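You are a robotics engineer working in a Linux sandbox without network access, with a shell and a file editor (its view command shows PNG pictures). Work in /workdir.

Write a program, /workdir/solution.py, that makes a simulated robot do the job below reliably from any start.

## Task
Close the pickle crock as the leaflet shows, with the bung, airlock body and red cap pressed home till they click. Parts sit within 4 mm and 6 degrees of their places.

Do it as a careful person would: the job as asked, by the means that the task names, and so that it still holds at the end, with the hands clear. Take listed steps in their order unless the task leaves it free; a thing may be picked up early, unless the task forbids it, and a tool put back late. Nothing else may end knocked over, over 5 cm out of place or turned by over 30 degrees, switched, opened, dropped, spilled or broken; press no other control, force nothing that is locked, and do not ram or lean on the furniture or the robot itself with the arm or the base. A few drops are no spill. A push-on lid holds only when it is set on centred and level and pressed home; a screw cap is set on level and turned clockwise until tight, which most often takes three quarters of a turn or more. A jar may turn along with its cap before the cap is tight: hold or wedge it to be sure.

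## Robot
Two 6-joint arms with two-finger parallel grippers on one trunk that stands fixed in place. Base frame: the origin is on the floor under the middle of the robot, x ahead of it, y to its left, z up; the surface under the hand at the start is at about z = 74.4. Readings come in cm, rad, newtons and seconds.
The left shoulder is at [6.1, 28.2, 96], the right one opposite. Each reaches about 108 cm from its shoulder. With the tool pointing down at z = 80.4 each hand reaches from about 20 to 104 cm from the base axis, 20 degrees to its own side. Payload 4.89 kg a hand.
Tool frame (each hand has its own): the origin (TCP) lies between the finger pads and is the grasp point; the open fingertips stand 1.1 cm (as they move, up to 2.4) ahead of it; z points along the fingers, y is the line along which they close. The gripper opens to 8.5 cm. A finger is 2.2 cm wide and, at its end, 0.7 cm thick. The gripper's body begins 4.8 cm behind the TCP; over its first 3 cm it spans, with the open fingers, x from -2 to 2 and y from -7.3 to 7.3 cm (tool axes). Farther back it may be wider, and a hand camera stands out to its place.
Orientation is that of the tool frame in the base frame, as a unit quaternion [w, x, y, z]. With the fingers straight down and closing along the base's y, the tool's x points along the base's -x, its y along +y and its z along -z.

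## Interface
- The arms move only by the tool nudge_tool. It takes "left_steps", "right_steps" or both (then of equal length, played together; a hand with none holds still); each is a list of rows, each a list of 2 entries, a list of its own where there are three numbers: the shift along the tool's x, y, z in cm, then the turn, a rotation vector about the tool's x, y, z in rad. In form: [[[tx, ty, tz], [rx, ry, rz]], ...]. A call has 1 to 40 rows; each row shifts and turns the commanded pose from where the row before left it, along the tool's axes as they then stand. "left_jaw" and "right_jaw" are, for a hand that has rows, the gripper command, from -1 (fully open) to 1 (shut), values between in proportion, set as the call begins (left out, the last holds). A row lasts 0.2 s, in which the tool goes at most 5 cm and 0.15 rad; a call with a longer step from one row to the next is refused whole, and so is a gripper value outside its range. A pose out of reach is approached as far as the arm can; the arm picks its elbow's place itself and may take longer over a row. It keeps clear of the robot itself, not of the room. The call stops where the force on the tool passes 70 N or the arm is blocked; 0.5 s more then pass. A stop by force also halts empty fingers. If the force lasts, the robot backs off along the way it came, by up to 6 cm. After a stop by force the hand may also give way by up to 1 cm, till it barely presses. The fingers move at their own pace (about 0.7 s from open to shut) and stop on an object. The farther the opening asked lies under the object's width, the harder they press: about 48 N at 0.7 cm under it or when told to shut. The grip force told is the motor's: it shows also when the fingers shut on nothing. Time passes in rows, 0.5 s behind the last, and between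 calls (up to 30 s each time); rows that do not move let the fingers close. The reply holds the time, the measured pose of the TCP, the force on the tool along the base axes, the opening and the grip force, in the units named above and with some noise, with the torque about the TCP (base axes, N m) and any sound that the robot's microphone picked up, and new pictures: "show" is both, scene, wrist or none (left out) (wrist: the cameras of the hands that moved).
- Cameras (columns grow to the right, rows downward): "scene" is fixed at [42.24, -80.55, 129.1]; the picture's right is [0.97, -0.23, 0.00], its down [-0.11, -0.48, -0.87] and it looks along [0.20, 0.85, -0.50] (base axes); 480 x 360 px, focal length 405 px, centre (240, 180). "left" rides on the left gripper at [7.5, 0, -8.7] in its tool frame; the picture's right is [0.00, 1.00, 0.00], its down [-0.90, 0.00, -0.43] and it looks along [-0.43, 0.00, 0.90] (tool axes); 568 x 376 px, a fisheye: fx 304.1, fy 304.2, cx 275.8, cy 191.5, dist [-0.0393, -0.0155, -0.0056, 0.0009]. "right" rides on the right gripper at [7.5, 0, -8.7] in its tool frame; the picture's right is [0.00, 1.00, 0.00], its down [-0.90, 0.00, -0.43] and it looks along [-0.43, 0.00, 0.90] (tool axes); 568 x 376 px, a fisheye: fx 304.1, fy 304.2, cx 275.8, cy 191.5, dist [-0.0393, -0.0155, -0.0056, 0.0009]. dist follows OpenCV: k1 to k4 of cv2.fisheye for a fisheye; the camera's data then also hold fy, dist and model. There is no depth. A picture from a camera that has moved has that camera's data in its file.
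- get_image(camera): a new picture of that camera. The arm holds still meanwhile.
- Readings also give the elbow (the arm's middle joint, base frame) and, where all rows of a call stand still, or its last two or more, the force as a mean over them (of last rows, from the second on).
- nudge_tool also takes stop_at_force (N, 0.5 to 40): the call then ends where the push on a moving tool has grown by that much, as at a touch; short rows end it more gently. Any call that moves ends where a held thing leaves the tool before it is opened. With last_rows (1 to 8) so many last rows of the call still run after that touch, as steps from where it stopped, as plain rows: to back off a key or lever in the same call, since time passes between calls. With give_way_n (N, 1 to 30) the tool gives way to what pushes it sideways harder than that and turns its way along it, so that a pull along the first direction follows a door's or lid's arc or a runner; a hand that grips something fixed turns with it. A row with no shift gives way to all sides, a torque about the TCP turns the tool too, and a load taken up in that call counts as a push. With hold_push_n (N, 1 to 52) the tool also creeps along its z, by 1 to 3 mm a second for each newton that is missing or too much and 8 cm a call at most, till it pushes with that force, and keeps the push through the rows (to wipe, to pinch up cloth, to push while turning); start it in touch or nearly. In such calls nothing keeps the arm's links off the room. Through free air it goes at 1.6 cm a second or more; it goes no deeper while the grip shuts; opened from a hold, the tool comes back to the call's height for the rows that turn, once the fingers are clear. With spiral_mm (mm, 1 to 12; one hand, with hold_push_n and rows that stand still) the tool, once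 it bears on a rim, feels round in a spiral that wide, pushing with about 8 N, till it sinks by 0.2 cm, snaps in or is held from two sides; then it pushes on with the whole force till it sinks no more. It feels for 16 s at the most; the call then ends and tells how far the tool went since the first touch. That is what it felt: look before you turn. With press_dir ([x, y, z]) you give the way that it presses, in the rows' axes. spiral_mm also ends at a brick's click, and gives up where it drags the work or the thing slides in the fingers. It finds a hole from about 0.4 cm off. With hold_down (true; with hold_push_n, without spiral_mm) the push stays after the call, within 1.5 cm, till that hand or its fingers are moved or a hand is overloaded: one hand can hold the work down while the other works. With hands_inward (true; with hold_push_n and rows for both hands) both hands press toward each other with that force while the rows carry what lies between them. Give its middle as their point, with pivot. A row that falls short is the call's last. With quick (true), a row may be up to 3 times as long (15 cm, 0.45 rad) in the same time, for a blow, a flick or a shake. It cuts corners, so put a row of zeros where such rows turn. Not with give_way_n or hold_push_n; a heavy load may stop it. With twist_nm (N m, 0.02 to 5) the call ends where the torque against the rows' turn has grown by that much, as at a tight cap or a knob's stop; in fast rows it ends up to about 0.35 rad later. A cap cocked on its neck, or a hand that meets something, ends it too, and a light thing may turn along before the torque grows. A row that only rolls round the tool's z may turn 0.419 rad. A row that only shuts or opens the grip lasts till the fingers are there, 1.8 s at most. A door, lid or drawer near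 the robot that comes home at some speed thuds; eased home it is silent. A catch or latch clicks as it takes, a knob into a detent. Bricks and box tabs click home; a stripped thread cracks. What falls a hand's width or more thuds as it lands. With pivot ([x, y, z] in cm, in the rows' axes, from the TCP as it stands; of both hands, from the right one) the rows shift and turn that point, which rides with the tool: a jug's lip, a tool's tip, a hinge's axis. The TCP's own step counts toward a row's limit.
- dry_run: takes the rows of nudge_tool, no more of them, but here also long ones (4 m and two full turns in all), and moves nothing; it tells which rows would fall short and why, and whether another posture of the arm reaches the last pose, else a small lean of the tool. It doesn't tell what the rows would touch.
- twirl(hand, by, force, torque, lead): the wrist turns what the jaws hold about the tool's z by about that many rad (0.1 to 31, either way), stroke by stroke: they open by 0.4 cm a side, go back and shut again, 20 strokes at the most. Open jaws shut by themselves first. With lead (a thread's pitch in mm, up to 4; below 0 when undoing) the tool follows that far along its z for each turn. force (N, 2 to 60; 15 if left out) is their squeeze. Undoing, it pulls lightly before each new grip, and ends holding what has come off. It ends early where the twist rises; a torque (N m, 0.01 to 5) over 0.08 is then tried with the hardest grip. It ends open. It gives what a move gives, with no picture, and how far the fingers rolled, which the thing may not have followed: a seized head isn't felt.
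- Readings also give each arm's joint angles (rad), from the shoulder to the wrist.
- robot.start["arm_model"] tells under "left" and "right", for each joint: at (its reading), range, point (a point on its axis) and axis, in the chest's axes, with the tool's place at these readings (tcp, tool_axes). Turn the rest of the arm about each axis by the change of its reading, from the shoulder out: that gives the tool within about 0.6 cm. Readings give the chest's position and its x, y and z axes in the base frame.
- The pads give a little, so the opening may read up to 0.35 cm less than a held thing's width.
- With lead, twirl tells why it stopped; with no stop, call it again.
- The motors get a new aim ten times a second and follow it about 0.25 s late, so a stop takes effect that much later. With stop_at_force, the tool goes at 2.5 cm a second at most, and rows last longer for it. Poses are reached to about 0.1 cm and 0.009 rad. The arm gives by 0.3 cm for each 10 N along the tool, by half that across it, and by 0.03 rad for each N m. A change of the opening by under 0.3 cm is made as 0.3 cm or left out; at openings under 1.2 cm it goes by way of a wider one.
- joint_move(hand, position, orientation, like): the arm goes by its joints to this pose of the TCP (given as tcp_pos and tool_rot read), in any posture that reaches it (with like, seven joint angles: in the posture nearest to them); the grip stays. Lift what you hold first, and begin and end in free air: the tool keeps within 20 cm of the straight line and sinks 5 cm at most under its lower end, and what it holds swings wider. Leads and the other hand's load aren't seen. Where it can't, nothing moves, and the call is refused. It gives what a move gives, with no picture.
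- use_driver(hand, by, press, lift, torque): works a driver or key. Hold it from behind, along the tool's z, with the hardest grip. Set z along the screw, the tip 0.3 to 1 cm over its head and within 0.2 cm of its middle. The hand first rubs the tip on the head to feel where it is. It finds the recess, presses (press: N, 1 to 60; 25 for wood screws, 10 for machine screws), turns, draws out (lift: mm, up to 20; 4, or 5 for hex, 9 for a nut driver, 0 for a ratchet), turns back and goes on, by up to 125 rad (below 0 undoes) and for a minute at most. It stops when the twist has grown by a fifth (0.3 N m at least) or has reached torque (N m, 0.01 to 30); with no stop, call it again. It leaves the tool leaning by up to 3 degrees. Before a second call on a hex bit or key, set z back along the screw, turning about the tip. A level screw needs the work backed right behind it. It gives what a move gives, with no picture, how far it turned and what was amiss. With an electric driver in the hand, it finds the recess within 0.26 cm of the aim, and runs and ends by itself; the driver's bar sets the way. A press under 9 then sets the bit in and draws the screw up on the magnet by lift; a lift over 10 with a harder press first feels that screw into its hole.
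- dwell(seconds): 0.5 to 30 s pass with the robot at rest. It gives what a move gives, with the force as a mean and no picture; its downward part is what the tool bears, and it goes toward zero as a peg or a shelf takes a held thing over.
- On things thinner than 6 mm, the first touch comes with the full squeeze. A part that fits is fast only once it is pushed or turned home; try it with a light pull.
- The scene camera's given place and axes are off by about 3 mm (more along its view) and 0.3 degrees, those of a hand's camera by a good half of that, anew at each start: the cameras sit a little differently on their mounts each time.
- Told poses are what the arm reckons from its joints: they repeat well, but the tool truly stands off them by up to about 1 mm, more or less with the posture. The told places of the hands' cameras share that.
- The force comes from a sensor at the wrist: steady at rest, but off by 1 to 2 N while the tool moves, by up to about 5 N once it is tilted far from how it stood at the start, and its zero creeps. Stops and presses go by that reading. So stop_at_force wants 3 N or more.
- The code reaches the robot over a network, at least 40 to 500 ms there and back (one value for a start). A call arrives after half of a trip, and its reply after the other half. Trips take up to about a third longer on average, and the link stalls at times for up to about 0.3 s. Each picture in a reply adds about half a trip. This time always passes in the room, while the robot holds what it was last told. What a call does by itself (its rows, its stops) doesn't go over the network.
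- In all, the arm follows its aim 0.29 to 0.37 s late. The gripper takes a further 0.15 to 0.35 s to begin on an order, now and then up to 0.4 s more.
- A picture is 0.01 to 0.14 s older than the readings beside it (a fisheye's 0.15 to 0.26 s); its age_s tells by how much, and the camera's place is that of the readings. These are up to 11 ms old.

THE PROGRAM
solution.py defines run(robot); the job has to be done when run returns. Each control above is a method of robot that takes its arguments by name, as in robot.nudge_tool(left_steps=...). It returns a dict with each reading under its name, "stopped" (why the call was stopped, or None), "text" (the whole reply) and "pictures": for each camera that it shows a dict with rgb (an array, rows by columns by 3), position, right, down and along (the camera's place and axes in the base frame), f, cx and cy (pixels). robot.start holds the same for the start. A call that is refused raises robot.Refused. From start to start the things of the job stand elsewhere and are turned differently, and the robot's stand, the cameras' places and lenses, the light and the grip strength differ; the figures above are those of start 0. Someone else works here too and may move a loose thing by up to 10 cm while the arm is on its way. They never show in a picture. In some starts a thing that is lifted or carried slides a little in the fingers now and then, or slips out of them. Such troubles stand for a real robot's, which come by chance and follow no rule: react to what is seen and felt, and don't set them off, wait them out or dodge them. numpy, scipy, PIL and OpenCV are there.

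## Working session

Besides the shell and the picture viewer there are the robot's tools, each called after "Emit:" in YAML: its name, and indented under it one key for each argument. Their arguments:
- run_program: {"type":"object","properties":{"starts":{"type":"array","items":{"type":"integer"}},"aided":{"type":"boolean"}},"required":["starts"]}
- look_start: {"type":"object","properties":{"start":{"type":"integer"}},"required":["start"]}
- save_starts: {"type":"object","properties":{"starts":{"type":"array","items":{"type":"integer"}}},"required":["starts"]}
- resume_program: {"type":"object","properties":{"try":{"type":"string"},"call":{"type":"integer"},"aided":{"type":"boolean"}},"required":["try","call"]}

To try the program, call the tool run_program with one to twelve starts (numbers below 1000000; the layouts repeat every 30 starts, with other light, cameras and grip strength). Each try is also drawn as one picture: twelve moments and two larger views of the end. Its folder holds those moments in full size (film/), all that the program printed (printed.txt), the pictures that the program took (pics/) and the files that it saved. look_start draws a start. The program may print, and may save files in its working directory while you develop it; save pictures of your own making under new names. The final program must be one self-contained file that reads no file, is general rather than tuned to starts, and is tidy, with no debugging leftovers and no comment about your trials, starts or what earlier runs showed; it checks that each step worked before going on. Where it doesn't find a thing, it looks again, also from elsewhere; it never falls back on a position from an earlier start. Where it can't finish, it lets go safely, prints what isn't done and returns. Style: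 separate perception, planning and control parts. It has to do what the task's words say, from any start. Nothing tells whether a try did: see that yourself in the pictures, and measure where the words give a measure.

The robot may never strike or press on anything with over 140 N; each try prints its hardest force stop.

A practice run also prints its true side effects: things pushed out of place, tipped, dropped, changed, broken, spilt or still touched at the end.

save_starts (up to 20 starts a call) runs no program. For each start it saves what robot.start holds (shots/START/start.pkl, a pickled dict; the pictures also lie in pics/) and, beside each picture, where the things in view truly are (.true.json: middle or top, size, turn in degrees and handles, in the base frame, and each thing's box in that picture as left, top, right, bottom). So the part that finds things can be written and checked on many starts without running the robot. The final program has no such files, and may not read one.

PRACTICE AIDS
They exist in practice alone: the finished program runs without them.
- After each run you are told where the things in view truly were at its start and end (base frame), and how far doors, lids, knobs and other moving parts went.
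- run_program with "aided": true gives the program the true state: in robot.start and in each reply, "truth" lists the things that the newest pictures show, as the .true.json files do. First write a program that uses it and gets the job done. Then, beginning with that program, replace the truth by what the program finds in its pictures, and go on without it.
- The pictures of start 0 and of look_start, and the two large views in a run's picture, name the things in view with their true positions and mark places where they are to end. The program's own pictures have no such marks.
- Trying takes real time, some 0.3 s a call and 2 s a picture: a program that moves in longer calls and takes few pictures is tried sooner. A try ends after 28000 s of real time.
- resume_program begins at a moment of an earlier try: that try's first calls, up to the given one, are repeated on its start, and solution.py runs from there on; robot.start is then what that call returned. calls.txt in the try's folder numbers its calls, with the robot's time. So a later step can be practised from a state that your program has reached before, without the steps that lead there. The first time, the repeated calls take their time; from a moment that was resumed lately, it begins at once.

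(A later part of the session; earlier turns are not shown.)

Emit:
run_program:
  starts: [4,8,9,12,21,25]
  aided: true

```text
start 4: the program ran to its end; ended at 568 s after 215 calls; force stops 0; side effects: none; picture: runs/018_start4/film.png
truly, at the start (base frame, cm): pickle crock middle [66.9, -12.3, 80.8], turned -99.0 degrees; brine plate middle [58.9, 7.4, 76.0], turned 16.0 degrees; crock weight middle [89.8, 15.1, 74.4], turned 67.0 degrees; crock weight middle [67.0, 19.7, 74.4], turned 14.0 degrees; crock gasket middle [88.4, 1.4, 74.0], turned -101.0 degrees; crock lid middle [81.9, -46.3, 75.0], turned -5.0 degrees; airlock float middle [52.2, -12.5, 75.1], turned -23.0 degrees; rubber bung middle [55.0, -40.0, 74.8], turned 24.0 degrees; airlock body middle [77.4, -25.4, 75.3], turned 179.0 degrees; airlock cap middle [57.9, -25.9, 74.2], turned -18.0 degrees; airlock holder middle [68.0, -45.0, 74.7], turned -99.0 degrees
truly, at the end (base frame, cm): pickle crock middle [66.8, -12.3, 80.8], turned -99.0 degrees; crock lid middle [66.8, -12.4, 88.9], turned 30.0 degrees; airlock float middle [66.9, -12.4, 94.4], turned -48.0 degrees; rubber bung middle [66.8, -12.4, 90.4], turned 56.0 degrees; airlock body middle [66.8, -12.4, 93.2], turned -150.0 degrees; airlock cap middle [66.8, -12.4, 96.7], turned 10.0 degrees
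[#7] the brine plate is no longer where it was seen.
[#55] the weight slipped out of the fingers.
[#180] INJECT drop cap
[#182] the red cap slipped out of the fingers.
[#215] The crock is closed.

start 8: the program ran to its end; ended at 188 s after 58 calls; force stops 0; side effects: none; picture: runs/018_start8/film.png
truly, at the start (base frame, cm): pickle crock middle [74.0, -11.5, 81.1], turned 6.0 degrees; brine plate middle [62.6, 14.6, 76.3], turned -54.0 degrees; crock weight middle [58.9, -2.1, 74.6], turned -18.0 degrees; crock weight middle [81.0, 29.1, 74.6], turned -142.0 degrees; crock gasket middle [83.3, 11.8, 74.2], turned -87.0 degrees; crock lid middle [88.3, -44.5, 75.2], turned -31.0 degrees; airlock float middle [57.1, -10.2, 75.4], turned 56.0 degrees; rubber bung middle [71.6, -51.9, 75.0], turned -30.0 degrees; airlock body middle [87.3, -26.8, 75.5], turned -57.0 degrees; airlock cap middle [49.6, -18.3, 74.5], turned -151.0 degrees; airlock holder middle [71.2, -39.8, 75.0], turned -97.0 degrees
truly, at the end (base frame, cm): pickle crock middle [74.0, -11.5, 81.1], turned 6.0 degrees; brine plate middle [69.8, 0.8, 76.3], turned -58.0 degrees; crock weight middle [58.9, -2.1, 74.6], turned -18.0 degrees; crock weight middle [81.0, 29.1, 74.6], turned -142.0 degrees; crock gasket middle [83.3, 11.8, 74.2], turned -87.0 degrees; crock lid middle [88.3, -44.5, 75.2], turned -31.0 degrees; airlock float middle [57.1, -10.2, 75.4], turned 56.0 degrees; rubber bung middle [71.6, -51.9, 75.0], turned -30.0 degrees; airlock body middle [87.3, -26.8, 75.5], turned -57.0 degrees; airlock cap middle [49.6, -18.3, 74.5], turned -151.0 degrees; crock leaflet middle [108.9, -13.3, 87.1], turned -97.0 degrees; airlock holder middle [71.2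, -39.8, 75.0], turned -97.0 degrees
[#12] INJECT drop plate
[#14] the brine plate slipped out of the fingers.
[#34] the right hand has no clear way.
[#38] the right hand has no clear way.
[#54] the right hand has no clear way.
[#58] the right hand has no clear way.
GAVE UP

start 9: the program ran to its end; ended at 896 s after 298 calls; force stops 0; side effects: none; picture: runs/018_start9/film.png
truly, at the start (base frame, cm): pickle crock middle [71.6, 3.4, 81.2], turned 176.0 degrees; brine plate middle [49.8, 11.9, 76.4], turned 47.0 degrees; crock weight middle [49.9, 34.2, 74.8], turned 5.0 degrees; crock weight middle [77.9, 42.5, 74.8], turned 109.0 degrees; crock gasket middle [80.6, 20.8, 74.4], turned -86.0 degrees; crock lid middle [84.6, -14.5, 75.4], turned -88.0 degrees; airlock float middle [62.9, -25.7, 75.5], turned 79.0 degrees; rubber bung middle [83.8, 6.4, 75.2], turned 156.0 degrees; airlock body middle [54.4, -29.2, 75.7], turned 52.0 degrees; airlock cap middle [54.4, -0.4, 74.6], turned -46.0 degrees; airlock holder middle [72.5, -26.4, 75.1], turned -90.0 degrees
truly, at the end (base frame, cm): pickle crock middle [71.6, 3.4, 81.2], turned 176.0 degrees; crock lid middle [71.6, 3.3, 89.3], turned -74.0 degrees; airlock float middle [71.6, 3.8, 97.8], turned 112.0 degrees; rubber bung middle [71.6, 3.3, 90.8], turned -176.0 degrees; airlock body middle [71.6, 3.3, 93.7], turned -46.0 degrees; airlock cap middle [54.4, -0.4, 74.6], turned -46.0 degrees
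[#59] INJECT drop gasket
[#61] the gasket slipped out of the fingers.
[#164] INJECT askew float
[#170] the float slipped out of the fingers.
[#174] neither hand can take the float where it lies.
[#186] the fingers did not get hold of the float.
[#205] the float is not to be seen.
[#212] the float is no longer where it was seen.
[#216] the left hand has no clear way.
[#235] the float is not to be seen.
[#254] the float is not to be seen.
[#273] the float is not to be seen.
[#279] the float is no longer where it was seen.
[#285] the float is no longer where it was seen.
[#289] neither hand can take the float where it lies.
[#293] neither hand can take the float where it lies.
[#297] neither hand can take the float where it lies.
[#298] Not done: float, red cap.

start 12: the program ran to its end; ended at 1191 s after 378 calls; force stops 0; side effects: none; picture: runs/018_start12/film.png
truly, at the start (base frame, cm): pickle crock middle [83.5, -18.2, 80.4], turned 78.0 degrees; brine plate middle [51.9, 11.4, 75.6], turned 36.0 degrees; crock weight middle [78.4, 18.7, 74.0], turned 166.0 degrees; crock weight middle [94.9, 13.9, 74.0], turned -125.0 degrees; crock gasket middle [78.9, 1.8, 73.6], turned -80.0 degrees; crock lid middle [81.5, -35.1, 74.6], turned -105.0 degrees; airlock float middle [70.5, -22.5, 74.7], turned -68.0 degrees; rubber bung middle [56.2, -25.7, 74.4], turned -177.0 degrees; airlock body middle [70.3, -12.2, 74.9], turned -45.0 degrees; airlock cap middle [44.2, -37.1, 73.8], turned 156.0 degrees; airlock holder middle [66.7, -44.3, 74.3], turned -105.0 degrees
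truly, at the end (base frame, cm): pickle crock middle [83.5, -18.2, 80.4], turned 78.0 degrees; crock lid middle [83.6, -18.2, 88.5], turned -90.0 degrees; airlock float middle [83.2, -18.4, 97.1], turned -102.0 degrees; rubber bung middle [83.6, -18.2, 90.0], turned -159.0 degrees; airlock body middle [83.6, -18.2, 92.8], turned -151.0 degrees; airlock cap middle [44.2, -37.1, 73.8], turned 156.0 degrees
[#8] the brine plate is no longer where it was seen.
[#203] INJECT askew float
[#209] the float slipped out of the fingers.
[#227] the float is not to be seen.
[#231] neither hand can take the float where it lies.
[#249] the float is not to be seen.
[#267] the float is not to be seen.
[#271] neither hand can take the float where it lies.
[#275] neither hand can take the float where it lies.
[#293] the float is not to be seen.
[#311] the float is not to be seen.
[#315] neither hand can take the float where it lies.
[#333] the float is not to be seen.
[#351] the float is not to be seen.
[#371] the float is not to be seen.
[#377] the float is no longer where it was seen.
[#378] Not done: float, red cap.

start 21: the program ran to its end; ended at 675 s after 226 calls; force stops 0; side effects: none; picture: runs/018_start21/film.png
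truly, at the start (base frame, cm): pickle crock middle [74.9, 10.6, 81.2], turned -105.0 degrees; brine plate middle [68.6, 28.7, 76.4], turned -121.0 degrees; crock weight middle [52.6, 30.8, 74.7], turned 20.0 degrees; crock weight middle [95.4, 40.8, 74.7], turned 43.0 degrees; crock gasket middle [85.1, 27.3, 74.3], turned -93.0 degrees; crock lid middle [84.3, -10.1, 75.3], turned -30.0 degrees; airlock float middle [57.3, -25.5, 75.5], turned 115.0 degrees; rubber bung middle [70.7, -12.0, 75.1], turned -46.0 degrees; airlock body middle [63.0, -18.7, 75.6], turned 67.0 degrees; airlock cap middle [49.4, -0.5, 74.6], turned 104.0 degrees; airlock holder middle [71.7, -22.7, 75.1], turned -95.0 degrees
truly, at the end (base frame, cm): pickle crock middle [74.9, 10.6, 81.2], turned -105.0 degrees; crock lid middle [74.8, 10.7, 89.2], turned -14.0 degrees; airlock float middle [74.6, 11.2, 97.8], turned 158.0 degrees; rubber bung middle [74.8, 10.7, 90.7], turned -29.0 degrees; airlock body middle [74.8, 10.7, 93.6], turned -134.0 degrees; airlock cap middle [49.4, -0.5, 74.6], turned 104.0 degrees
[#132] the left hand has no clear way.
[#148] INJECT askew float
[#154] the float slipped out of the fingers.
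[#172] the float is not to be seen.
[#190] the float is not to be seen.
[#208] the float is not to be seen.
[#226] the float is not to be seen.
GAVE UP

start 25: the program ran to its end; ended at 886 s after 262 calls; force stops 0; side effects: none; picture: runs/018_start25/film.png
truly, at the start (base frame, cm): pickle crock middle [77.3, -2.4, 81.1], turned -6.0 degrees; brine plate middle [59.8, 8.7, 76.3], turned 120.0 degrees; crock weight middle [67.7, 36.5, 74.7], turned -34.0 degrees; crock weight middle [88.9, 34.3, 74.7], turned -83.0 degrees; crock gasket middle [87.9, 20.1, 74.3], turned -6.0 degrees; crock lid middle [92.1, -20.5, 75.3], turned -88.0 degrees; airlock float middle [95.1, -36.7, 75.4], turned -45.0 degrees; rubber bung middle [69.8, -26.1, 75.1], turned 82.0 degrees; airlock body middle [51.8, -22.3, 75.6], turned -60.0 degrees; airlock cap middle [80.0, -25.3, 74.5], turned -123.0 degrees; airlock holder middle [78.4, -33.6, 75.0], turned -90.0 degrees
truly, at the end (base frame, cm): pickle crock middle [77.4, -2.4, 81.1], turned -6.0 degrees; crock gasket middle [77.3, -2.3, 87.3], turned -24.0 degrees; crock lid middle [77.2, -2.4, 89.2], turned -71.0 degrees; airlock float middle [16.3, -16.3, 5.7], turned 154.0 degrees; rubber bung middle [77.2, -2.4, 90.7], turned 94.0 degrees; airlock body middle [77.2, -2.4, 93.6], turned -149.0 degrees; airlock cap middle [80.0, -25.3, 74.5], turned -123.0 degrees; airlock holder middle [78.4, -33.6, 75.0], turned -90.0 degrees; crock leaflet middle [110.3, -3.9, 87.1], turned -90.0 degrees
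[#27] INJECT askew weight
[#28] the weight slipped out of the fingers.
[#80] INJECT drop gasket
[#81] the gasket slipped out of the fingers.
[#134] INJECT drop bung
[#136] the bung slipped out of the fingers.
[#189] INJECT askew float
[#190] the float slipped out of the fingers.
[#208] the float is not to be seen.
[#226] the float is not to be seen.
[#244] the float is not to be seen.
[#262] the float is not to be seen.
GAVE UP
```

```bash
cd /workdir; wc -l src/*.py; cat build.sh; ls runs | tail -20
```

```text
  213 src/a_head.py
  280 src/b_view.py
  471 src/c_find.py
  471 src/d_plan.py
  196 src/e_control.py
  340 src/f_job.py
 1971 total
#!/bin/bash
cd /workdir; cat src/*.py > solution.py; for f in "$@"; do cat dev/$f.py >> solution.py; done; python -c "import ast;ast.parse(open('/workdir/solution.py').read())"
015_start31
015_start33
016_start0
016_start11
016_start13
016_start2
016_start6
016_start9
017_start14
017_start17
017_start18
017_start20
017_start3
017_start7
018_start12
018_start21
018_start25
018_start4
018_start8
018_start9
```

```bash
cd /workdir; cat src/a_head.py src/b_view.py
```

```text
"""Close the pickle crock: plate, two weights, gasket, lid, bung, airlock body, float, cap.

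Lengths are in cm, angles in rad, forces in N, all in the robot's base frame unless noted.
The file has five parts: the model of the parts, perception, planning, control and the job.
"""
from dataclasses import dataclass, replace
from functools import cached_property

import cv2
import numpy as np
from scipy import ndimage
from scipy.spatial.transform import Rotation

# ======================================================================================
# Model: geometry helpers, the gripper and the parts
# ======================================================================================

X, Y, UP = np.eye(3)
SIDES = {"left": 1, "right": -1}
TOOL_DOWN = np.diag([-1.0, 1.0, -1.0])
FULL_OPENING = 8.5
PAD_HALF_WIDTH = 1.1
TABLE_GUESS = 74.4
CAMERA_MOUNT = np.array([7.5, 0.0, -8.7])
CAMERA_PITCH = 0.4447
CAMERA_AXES = np.array([[0.0, 1.0, 0.0],
                        [-np.cos(CAMERA_PITCH), 0.0, -np.sin(CAMERA_PITCH)],
                        [-np.sin(CAMERA_PITCH), 0.0, np.cos(CAMERA_PITCH)]])


def norm(v):
    return np.linalg.norm(v, axis=-1)


def unit(v):
    return v / (norm(v)[..., None] + 1e-12)


def turn(rotvec):
    return Rotation.from_rotvec(rotvec).as_matrix()


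def rotvec(matrix):
    return Rotation.from_matrix(matrix).as_rotvec()


def angle_between(a, b):
    return float(np.arctan2(norm(np.cross(a, b)), a @ b))


def heading(yaw):
    return np.array([np.cos(yaw), np.sin(yaw), 0.0])


def at_height(point, z):
    return np.array([point[0], point[1], z])


def fingertip(opening):
    """How far the fingertips stand ahead of the TCP; they swing on links 5.7 cm long."""
    return np.sqrt(5.7 ** 2 - (opening / 2 - 0.65) ** 2) - 3.3


@dataclass(frozen=True, eq=False)
class Pose:
    """A frame: origin p and axes in the columns of R."""
    p: np.ndarray
    R: np.ndarray

    def outward(self, points):
        return points @ self.R.T + self.p

    def inward(self, points):
        return (points - self.p) @ self.R

    def shifted(self, shift):
        return Pose(self.p + shift, self.R)

    def turned(self, rotation, pivot):
        return Pose(pivot + rotation @ (self.p - pivot), rotation @ self.R)

    def times(self, other):
        return Pose(self.outward(other.p), self.R @ other.R)

    def inverse(self):
        return Pose(-self.p @ self.R, self.R.T)

    @property
    def axis(self):
        return self.R[:, 2]


@dataclass(frozen=True, eq=False)
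class Shape:
    """A round part: its bulk as coaxial tubes (inner radius, outer radius, from z, to z) and the
    circles (radius, z) that show as edges. Other shapes have only straight edges."""
    name: str
    colour: str = ""
    tubes: tuple = ()
    rims: tuple = ()
    edges: tuple = ()

    @cached_property
    def radius(self):
        return max(tube[1] for tube in self.tubes)

    @cached_property
    def height(self):
        return max(tube[3] for tube in self.tubes)

    @cached_property
    def waist(self):
        """How far along the axis the middle of the widest stretch lies."""
        widest = [tube for tube in self.tubes if tube[1] == self.radius]
        return (widest[0][2] + widest[-1][3]) / 2


def mirrored(edges):
    return tuple(np.array(edge) * [1, side, 1] for edge in edges for side in (1, -1))


CROCK = Shape("crock", "brown",
              ((0, 6.2, 0, 7.5), (5.4, 6.2, 7.5, 12.2), (5.6, 7.38, 12.2, 13.0), (6.95, 7.38, 13.0, 14.6)),
              ((6.2, 0.2), (5.38, 7.5), (5.4, 11.45), (6.95, 14.6), (7.38, 14.6)))
PLATE = Shape("brine plate", "white", ((0, 5.25, 0, 0.4), (0, 0.78, 0.4, 4.7), (0, 0.5, 4.7, 5.0)),
              ((5.25, 0.4), (0.78, 4.7), (0.5, 5.0)))
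WEIGHT = Shape("weight", "blue", ((1.1, 2.9, 0, 0.2), (0.88, 2.9, 0.2, 1.5), (1.1, 2.9, 1.5, 1.7)),
               ((2.9, 0), (2.9, 1.7), (0.88, 1.5), (1.1, 1.7)))
GASKET = Shape("gasket", "orange", ((5.55, 6.7, 0, 0.9),), ((5.55, 0), (6.7, 0), (5.55, 0.9), (6.7, 0.9)))
LID = Shape("lid", "brown", ((1.08, 6.7, 0, 0.7), (1.08, 2.1, 0.7, 2.7), (1.25, 2.1, 2.7, 2.9)),
            ((6.7, 0.1), (6.7, 0.7), (1.08, 2.7), (1.25, 2.9), (2.1, 2.9)))
BUNG = Shape("bung", "black", ((0.52, 0.88, 0, 0.15), (0.52, 1.02, 0.15, 1.2), (0.52, 1.7, 1.2, 2.3),
                               (0.7, 1.62, 2.3, 2.5)),
             ((0.52, 0), (0.88, 0), (1.7, 1.2), (1.69, 2.42), (0.52, 2.3)))
STEM_RADIUS = 0.5
BODY = Shape("airlock body", "glass", ((0, 0.4, 0, 0.12), (0, STEM_RADIUS, 0.12, 2.0), (0, 1.75, 2.0, 2.4),
                                       (1.45, 1.75, 2.4, 7.2)),
             ((0.4, 0), (1.76, 2.03), (1.43, 7.1), (1.75, 7.15)))
FLOAT = Shape("float", "green", ((0.8, 1.1, 0, 3.05), (0, 1.0, 3.05, 3.2)),
              ((0.8, 0), (1.09, 0), (0.99, 3.2)))
CAP = Shape("red cap", "red", ((1.8, 2.14, 0, 1.25), (0, 2.0, 1.25, 1.4)),
            ((1.8, 0), (2.14, 0), (2.14, 1.25), (2.0, 1.4)))
DISCS = (PLATE, GASKET, LID)
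HOLDER = Shape("airlock holder", "wood", ((0, 5.0, 0, 2.4),))

LEAFLET_HALF_WIDTH, LEAFLET_RUN, LEAFLET_HEIGHT = 21.0, 13.4, 26.5
LEAFLET = Shape("leaflet", "paper", edges=mirrored((
    ((0, 0, 0.2), (0, LEAFLET_HALF_WIDTH, 0.2)),
    ((0, LEAFLET_HALF_WIDTH, 0.2), (LEAFLET_RUN, LEAFLET_HALF_WIDTH, LEAFLET_HEIGHT)))))

# The worktop's origin is the middle of its front edge; walls rise just beyond its left and back edges.
WORKTOP_HALF_WIDTH, WORKTOP_DEPTH, WALL_GAP = 68.0, 80.0, 2.0
WORKTOP = Shape("worktop", "teal")

# The outline of the open fingers as the hand camera sees it, in the tool frame.
FINGERS = Shape("fingers", edges=mirrored((
    ((0.472, 4.27, 1.136), (-0.728, 4.27, 1.132)),
    ((-1.128, 4.299, 0.329), (-1.128, 4.294, -2.171)),
    ((1.072, 4.35, 0.85), (1.072, 4.8, 0.86)),
    ((1.072, 4.955, 0.73), (1.072, 4.955, 0.179)),
    ((1.072, 5.315, -0.471), (1.072, 5.318, -2.471)),
    ((1.072, 5.854, -3.39), (1.072, 6.299, -3.554)),
    ((1.072, 7.555, -4.071), (1.072, 7.443, -4.969)),
)))


@dataclass(frozen=True, eq=False)
class Thing:
    """A shape at a pose whose origin is the middle of its foot."""
    shape: Shape
    pose: Pose

    def point(self, along):
        return self.pose.p + along * self.pose.axis

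    @property
    def middle(self):
        return self.point(self.shape.height / 2) if self.shape.tubes else self.pose.p

    @property
    def lean(self):
        return angle_between(self.pose.axis, UP)

    @property
    def on_its_side(self):
        return np.sin(self.lean) > 0.3

    def shifted(self, shift):
        return Thing(self.shape, self.pose.shifted(shift))

    def turned(self, rotation, pivot=None):
        return Thing(self.shape, self.pose.turned(rotation, self.middle if pivot is None else pivot))

    def flipped(self):
        return self.turned(turn(np.pi * self.pose.R[:, 0]), self.point(self.shape.waist))

    def hull(self, count=16):
        """Points on the outer rims of all tubes."""
        ring = np.array([heading(a) for a in np.linspace(0, 2 * np.pi, count, endpoint=False)])
        return self.pose.outward(np.concatenate(
            [ring * outer + UP * z for _, outer, low, high in self.shape.tubes for z in (low, high)]))

    @property
    def bottom(self):
        return self.hull(48)[:, 2].min()

    def resting(self, z):
        """The same thing raised or lowered so that it rests on the level z."""
        return self.shifted(UP * (z - self.bottom))


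def upright(shape, point, z):
    return Thing(shape, Pose(at_height(point, z), np.eye(3)))


# ======================================================================================
# Perception: cameras, edge fitting and finding things on the table
# ======================================================================================

TABLE_RGB = np.array([135.0, 158.0, 156.0])
FISHEYE_RADIUS = 0.96
FEW_POINTS = 12
NO_SHIFT = np.zeros((1, 3))


@dataclass(frozen=True, eq=False)
class View:
    """A picture with its camera's pose (axes: right, down, along) and the hand that took it."""
    picture: dict
    camera: Pose
    tool: Pose = None
    opening: float = FULL_OPENING

    def project(self, points):
        x, y, z = np.moveaxis(self.camera.inward(points), -1, 0)
        lens = self.picture
        off_axis = np.hypot(x, y) + 1e-9
        angle = np.minimum(np.arctan2(off_axis, z), 1.4)
        if lens.get("model") == "fisheye":
            scale = angle * np.polyval([*lens["dist"][::-1], 1.0], angle ** 2) / off_axis
        else:
            scale = np.tan(angle) / off_axis
        return np.stack([lens["cx"] - 0.5 + lens["f"] * scale * x,
                         lens["cy"] - 0.5 + lens.get("fy", lens["f"]) * scale * y], -1)

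    def narrowed(self, share):
        """The view in which shapes look as they do when the fingers squash them to a share of their width."""
        return replace(self, picture={**self.picture, "f": self.picture["f"] * share})

    def in_frame(self, pixels):
        rows, columns = self.picture["rgb"].shape[:2]
        centre = [self.picture["cx"], self.picture["cy"]]
        return ((pixels > 4).all(-1) & (pixels < [columns - 5, rows - 16]).all(-1)
                & (norm(pixels - centre) < FISHEYE_RADIUS * self.picture["f"]))

    def sees(self, points, blockers=()):
        """Which points lie in the picture and are hidden neither by the fingers nor by blockers."""
        pixels = self.project(points)
        seen = self.in_frame(pixels) & (sample(self.finger_mask, pixels) < 0.5)
        for blocker in blockers:
            seen &= ~hides(blocker, points, self.camera.p, grow=0.1)
        return seen

    @cached_property
    def finger_mask(self):
        mask = np.zeros(self.picture["rgb"].shape[:2], np.float32)
        if self.tool is None:
            return mask
        tip, inner = fingertip(self.opening), self.opening / 2
        blocks = (((1.1, inner, inner + 0.7, tip), (1.1, inner, inner + 0.7, tip - 3.8)),
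                  ((1.0, inner, inner + 1.2, tip - 0.9), (1.0, inner, inner + 1.2, tip - 3.8)),
                  ((1.3, inner, inner + 1.5, tip - 3.7), (1.5, inner, inner + 3.2, tip - 4.6),
                   (1.9, 0.7, 6.5, -6.5)))
        for side in (1, -1):
            for block in blocks:
                corners = np.array([[x, side * y, z] for half, near, far, z in block
                                    for x in (half, -half) for y in (near, far)])
                pixels = self.project(self.tool.outward(corners)).round().astype(np.int32)
                cv2.fillConvexPoly(mask, cv2.convexHull(pixels), 1.0)
        return cv2.dilate(mask, np.ones((7, 7), np.uint8))

    @cached_property
    def colours(self):
        """The picture, balanced so that the worktop has its usual colour."""
        rgb = self.picture["rgb"].astype(np.float32)
        pixels = rgb[::4, ::4].reshape(-1, 3)
        bright = pixels[:, 1] > 0.6 * np.percentile(pixels[:, 1], 75)
        cool = pixels[:, 0] <= 1.03 * pixels[:, 1]
        chosen = bright & cool if (bright & cool).mean() > 0.05 else bright
        return cv2.GaussianBlur(rgb * (TABLE_RGB / np.median(pixels[chosen], 0)).astype(np.float32),
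                                (0, 0), 0.7)

    @cached_property
    def tints(self):
        """The picture with its tints boosted, which brings out clear plastic."""
        r, g, b = np.moveaxis(self.colours, -1, 0)
        return cv2.GaussianBlur(np.dstack([g, 7 * (b - g), 3 * (r - 0.87 * g)]), (0, 0), 0.9)

    @cached_property
    def colour_edges(self):
        return edge_field(np.sqrt(self.colours + 12) * 24)

    @cached_property
    def tint_edges(self):
        return edge_field(self.tints)


def edge_field(image):
    """Per pixel: how clearly it lies on an edge (0 to 1) times cos and sin of twice its normal."""
    gx = cv2.Sobel(image, cv2.CV_32F, 1, 0, scale=1 / 8)
    gy = cv2.Sobel(image, cv2.CV_32F, 0, 1, scale=1 / 8)
    tensor = np.dstack([(gx * gx - gy * gy).mean(-1), 2 * (gx * gy).mean(-1)])
    strength = np.sqrt(norm(tensor))
    clarity = (strength / (cv2.dilate(strength, np.ones((5, 5), np.uint8)) + 1e-3)) ** 2
    clarity *= strength ** 2 / (strength ** 2 + 2.5 ** 2)
    return (unit(tensor) * clarity[..., None]).astype(np.float32)


def sample(image, pixels, interpolation=cv2.INTER_LINEAR):
    """Interpolated image values at an array of pixels."""
    grid = pixels.reshape(-1, pixels.shape[-2], 2).astype(np.float32)
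    if not grid.size:
        return np.zeros(pixels.shape[:-1] + image.shape[2:])
    values = cv2.remap(image, grid, None, interpolation, borderMode=cv2.BORDER_REPLICATE)
    return values.reshape(pixels.shape[:-1] + image.shape[2:])


def hides(thing, points, eye, grow=-0.03):
    """Which points a round thing, grown by some margin, hides from an eye."""
    start = thing.pose.inward(points)
    ray = thing.pose.inward(eye) - start
    rise = np.where(abs(ray[..., 2]) < 1e-6, 1e-6, ray[..., 2])
    a = (ray[..., :2] ** 2).sum(-1) + 1e-12
    b = (ray[..., :2] * start[..., :2]).sum(-1)
    c = (start[..., :2] ** 2).sum(-1)
    hidden = np.zeros(points.shape[:-1], bool)
    for inner, outer, low, high in thing.shape.tubes:
        ends = (np.clip((low - grow - start[..., 2]) / rise, 0, 1),
                np.clip((high + grow - start[..., 2]) / rise, 0, 1))
        first, last = np.minimum(*ends), np.maximum(*ends)
        entry, leave, closest = ((a * t + 2 * b) * t + c for t in (first, last, np.clip(-b / a, first, last)))
        hidden |= ((last > first) & (closest < (outer + grow) ** 2)
                   & (np.maximum(entry, leave) > max(inner - grow, 0) ** 2))
    return hidden


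def outline(thing, view, blockers=()):
    """Points on the visible edges of a thing and, for each, the edge's normal in the picture."""
    points, tangents = [], []
    lines = list(thing.shape.edges)
    eye = thing.pose.inward(view.camera.p)
    for _, outer, low, high in thing.shape.tubes:
        if norm(eye[:2]) > 1.2 * outer and high - low > 0.45:
            for side in (1, -1):
                spoke = outer * heading(np.arctan2(eye[1], eye[0]) + side * np.arccos(outer / norm(eye[:2])))
                lines.append((spoke + UP * low, spoke + UP * high))
    for start, end in lines:
        seen_length = norm(np.cross(end - start, unit(eye - start)))
        count = int(np.clip(3 * seen_length, 1 if thing.shape.tubes else 8, 14))
        points.append(start + (np.arange(count)[:, None] + 0.5) / count * (end - start))
        tangents.append(np.tile(unit(end - start), (count, 1)))
    for radius, z in thing.shape.rims:
        angles = np.linspace(0, 2 * np.pi, int(32 * np.sqrt(radius)), endpoint=False)
        spokes = np.stack([np.cos(angles), np.sin(angles), 0 * angles], -1)
        points.append(radius * spokes + UP * z)
        tangents.append(np.cross(UP, spokes))
    points = thing.pose.outward(np.concatenate(points))
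    tangents = np.concatenate(tangents) @ thing.pose.R.T
    if thing.shape is not FINGERS:
        seen = view.sees(points, blockers) & ~hides(thing, points, view.camera.p)
        points, tangents = points[seen], tangents[seen]
    direction = unit(view.project(points + 0.01 * tangents) - view.project(points))
    return points, direction[:, ::-1] * [1, -1]


def edge_support(thing, views, shifts, blockers=()):
    """For each shift of a thing, how many points of its outline lie on picture edges; and of how many."""
    total, count = np.zeros(len(shifts)), 0.0
    for view in views:
        points, normals = outline(thing, view, blockers)
        if len(points) < 6:
            continue
        edges = view.tint_edges if thing.shape.colour == "glass" else view.colour_edges
        field = sample(edges, view.project(points + shifts[:, None]))
        doubled = np.stack([normals[:, 0] ** 2 - normals[:, 1] ** 2, 2 * normals.prod(1)], -1)
        along = np.maximum((field * doubled).sum(-1), 0)
        weight = np.clip((40 / norm(view.camera.p - thing.middle)) ** 2, 0.4, 1.0)
        total += weight * (along ** 3 / ((field ** 2).sum(-1) + 1e-6)).sum(1)
        count += weight * len(points)
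    return total, count


def edge_scores(thing, views, shifts, blockers=()):
    """For each shift of a thing, the share (0 to 1) of its outline that lies on picture edges."""
    total, count = edge_support(thing, views, shifts, blockers)
    return total / (count + FEW_POINTS)


def edge_score(thing, views, blockers=()):
    return edge_scores(thing, views, NO_SHIFT, blockers)[0]


def grid(reach, step, first=X, second=Y):
    """Shifts on a square grid, within a circle, in the plane of two directions."""
    ticks = np.arange(-round(reach / step), round(reach / step) + 1) * step
    shifts = (ticks[:, None, None] * first + ticks[None, :, None] * second).reshape(-1, 3)
    return shifts[norm(shifts) < reach + step / 2]


def spread_out(points, gap, count):
    """The first points that keep a gap between each other."""
    chosen = []
    for point in points:
        if len(chosen) < count and all(norm(point - earlier) > gap for earlier in chosen):
            chosen.append(point)
    return chosen


def matches(guesses, views, shifts, blockers=(), doubt=0.0):
    """Each guess, shifted so that its outline matches the pictures, best first; doubt weighs against long shifts."""
    scores = np.array([edge_scores(guess, views, shifts, blockers) for guess in guesses]) / (1 + doubt * norm(shifts))
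    return [guesses[k].shifted(shifts[scores[k].argmax()]) for k in np.argsort(-scores.max(1), kind="stable")]


def best_match(guesses, views, shifts, blockers=(), doubt=0.0):
    return matches(guesses, views, shifts, blockers, doubt)[0]


def edge_offsets(image, pixels, normals, reach):
    """Along each normal: how far the nearest clear edge lies (px), and how much to trust it."""
    steps = np.arange(-reach - 1, reach + 1.01, 0.25)
    profile = sample(image, pixels[:, None] + steps[:, None] * normals[:, None], cv2.INTER_CUBIC)
    slope = norm(profile[:, 6:] - profile[:, :-6]) / 2.6
    steps = steps[4:-4]
    before, here, after = slope[:, :-2], slope[:, 1:-1], slope[:, 2:]
    peaks = np.where((here >= before) & (here > after), here, 0)
    pick = np.arange(len(pixels)), (np.sqrt(peaks) * np.exp(-(steps / reach) ** 2)).argmax(1)
    bend = np.minimum(before[pick] - 2 * here[pick] + after[pick], -1e-6)
    offsets = steps[pick[1]] + 0.25 * np.clip((before[pick] - after[pick]) / (2 * bend), -0.5, 0.5)
    return offsets, peaks[pick] ** 2 / (peaks[pick] ** 2 + 5.0 ** 2)


def refine(thing, views, freedom, blockers=(), frame=np.eye(3), pivot=None, prior=None):
    """Fit a thing's outline to the picture edges.

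    freedom holds how far it may plausibly lie from the prior: three shifts along and three
    turns about the axes of frame; a zero locks that motion.
    """
    free = np.flatnonzero(freedom)
    stiffness = np.diag(1 / np.array(freedom, float)[free] ** 2)
    pivot = thing.pose.inward(thing.middle if pivot is None else pivot)
    home = (prior or thing).pose
    for reach in (3.0, 2.5, 2.0, 2.0):
        centre = thing.pose.outward(pivot)
        rows, offsets, trust = [], [], []
        for view in views:
            points, normals = outline(thing, view, blockers)
            if len(points) < 6:
                continue
            pixels = view.project(points)
            motions = [frame[:, k] if k < 3 else np.cross(frame[:, k - 3], points - centre) for k in free]
            rows.append(np.stack([((view.project(points + 1e-3 * motion) - pixels) * normals).sum(1) / 1e-3
                                  for motion in motions], 1))
            found = edge_offsets(view.tints if thing.shape.colour == "glass" else view.colours, pixels, normals, reach)
            offsets.append(found[0])
            trust.append(found[1])
        if not rows:
            return thing
        rows, offsets, trust = np.concatenate(rows), np.concatenate(offsets), np.concatenate(trust)
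        gone = np.concatenate([(centre - home.outward(pivot)) @ frame,
                               rotvec(thing.pose.R @ home.R.T) @ frame])[free]
        step = np.zeros(6)
        for scale in (2.0, 1.2, 0.8, 0.6, 0.5):
            weighted = rows.T * (trust / (1 + ((offsets - rows @ step[free]) / scale) ** 2) ** 1.5)
            step[free] = np.linalg.solve(weighted @ rows + stiffness, weighted @ offsets - stiffness @ gone)
        thing = thing.turned(turn(frame @ step[3:]), centre).shifted(frame @ step[:3])
    return thing


def told_camera(picture):
    axes = np.array([picture["right"], picture["down"], picture["along"]], float).T
    return Pose(np.array(picture["position"], float), Rotation.from_matrix(axes).as_matrix())


def find_mount(pictures):
    """The true pose of a hand camera in its tool frame, from pictures of the open fingers."""
    nominal, tool = Pose(CAMERA_MOUNT, CAMERA_AXES.T), Pose(np.zeros(3), np.eye(3))
    views = [View(picture, nominal, tool, FULL_OPENING) for picture in pictures]
    sight = unit(CAMERA_MOUNT)
    guesses = [Thing(FINGERS, tool.shifted(sight * depth)) for depth in np.arange(-0.75, 0.76, 0.15)]
    fingers = best_match(guesses, views[:3], grid(0.65, 0.05, Y, np.cross(Y, sight)))
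    fingers = refine(fingers, views, (1, 1, 1, 5e-4, 5e-4, 5e-4), pivot=CAMERA_MOUNT)
    return fingers.pose.inverse().times(nominal)
```

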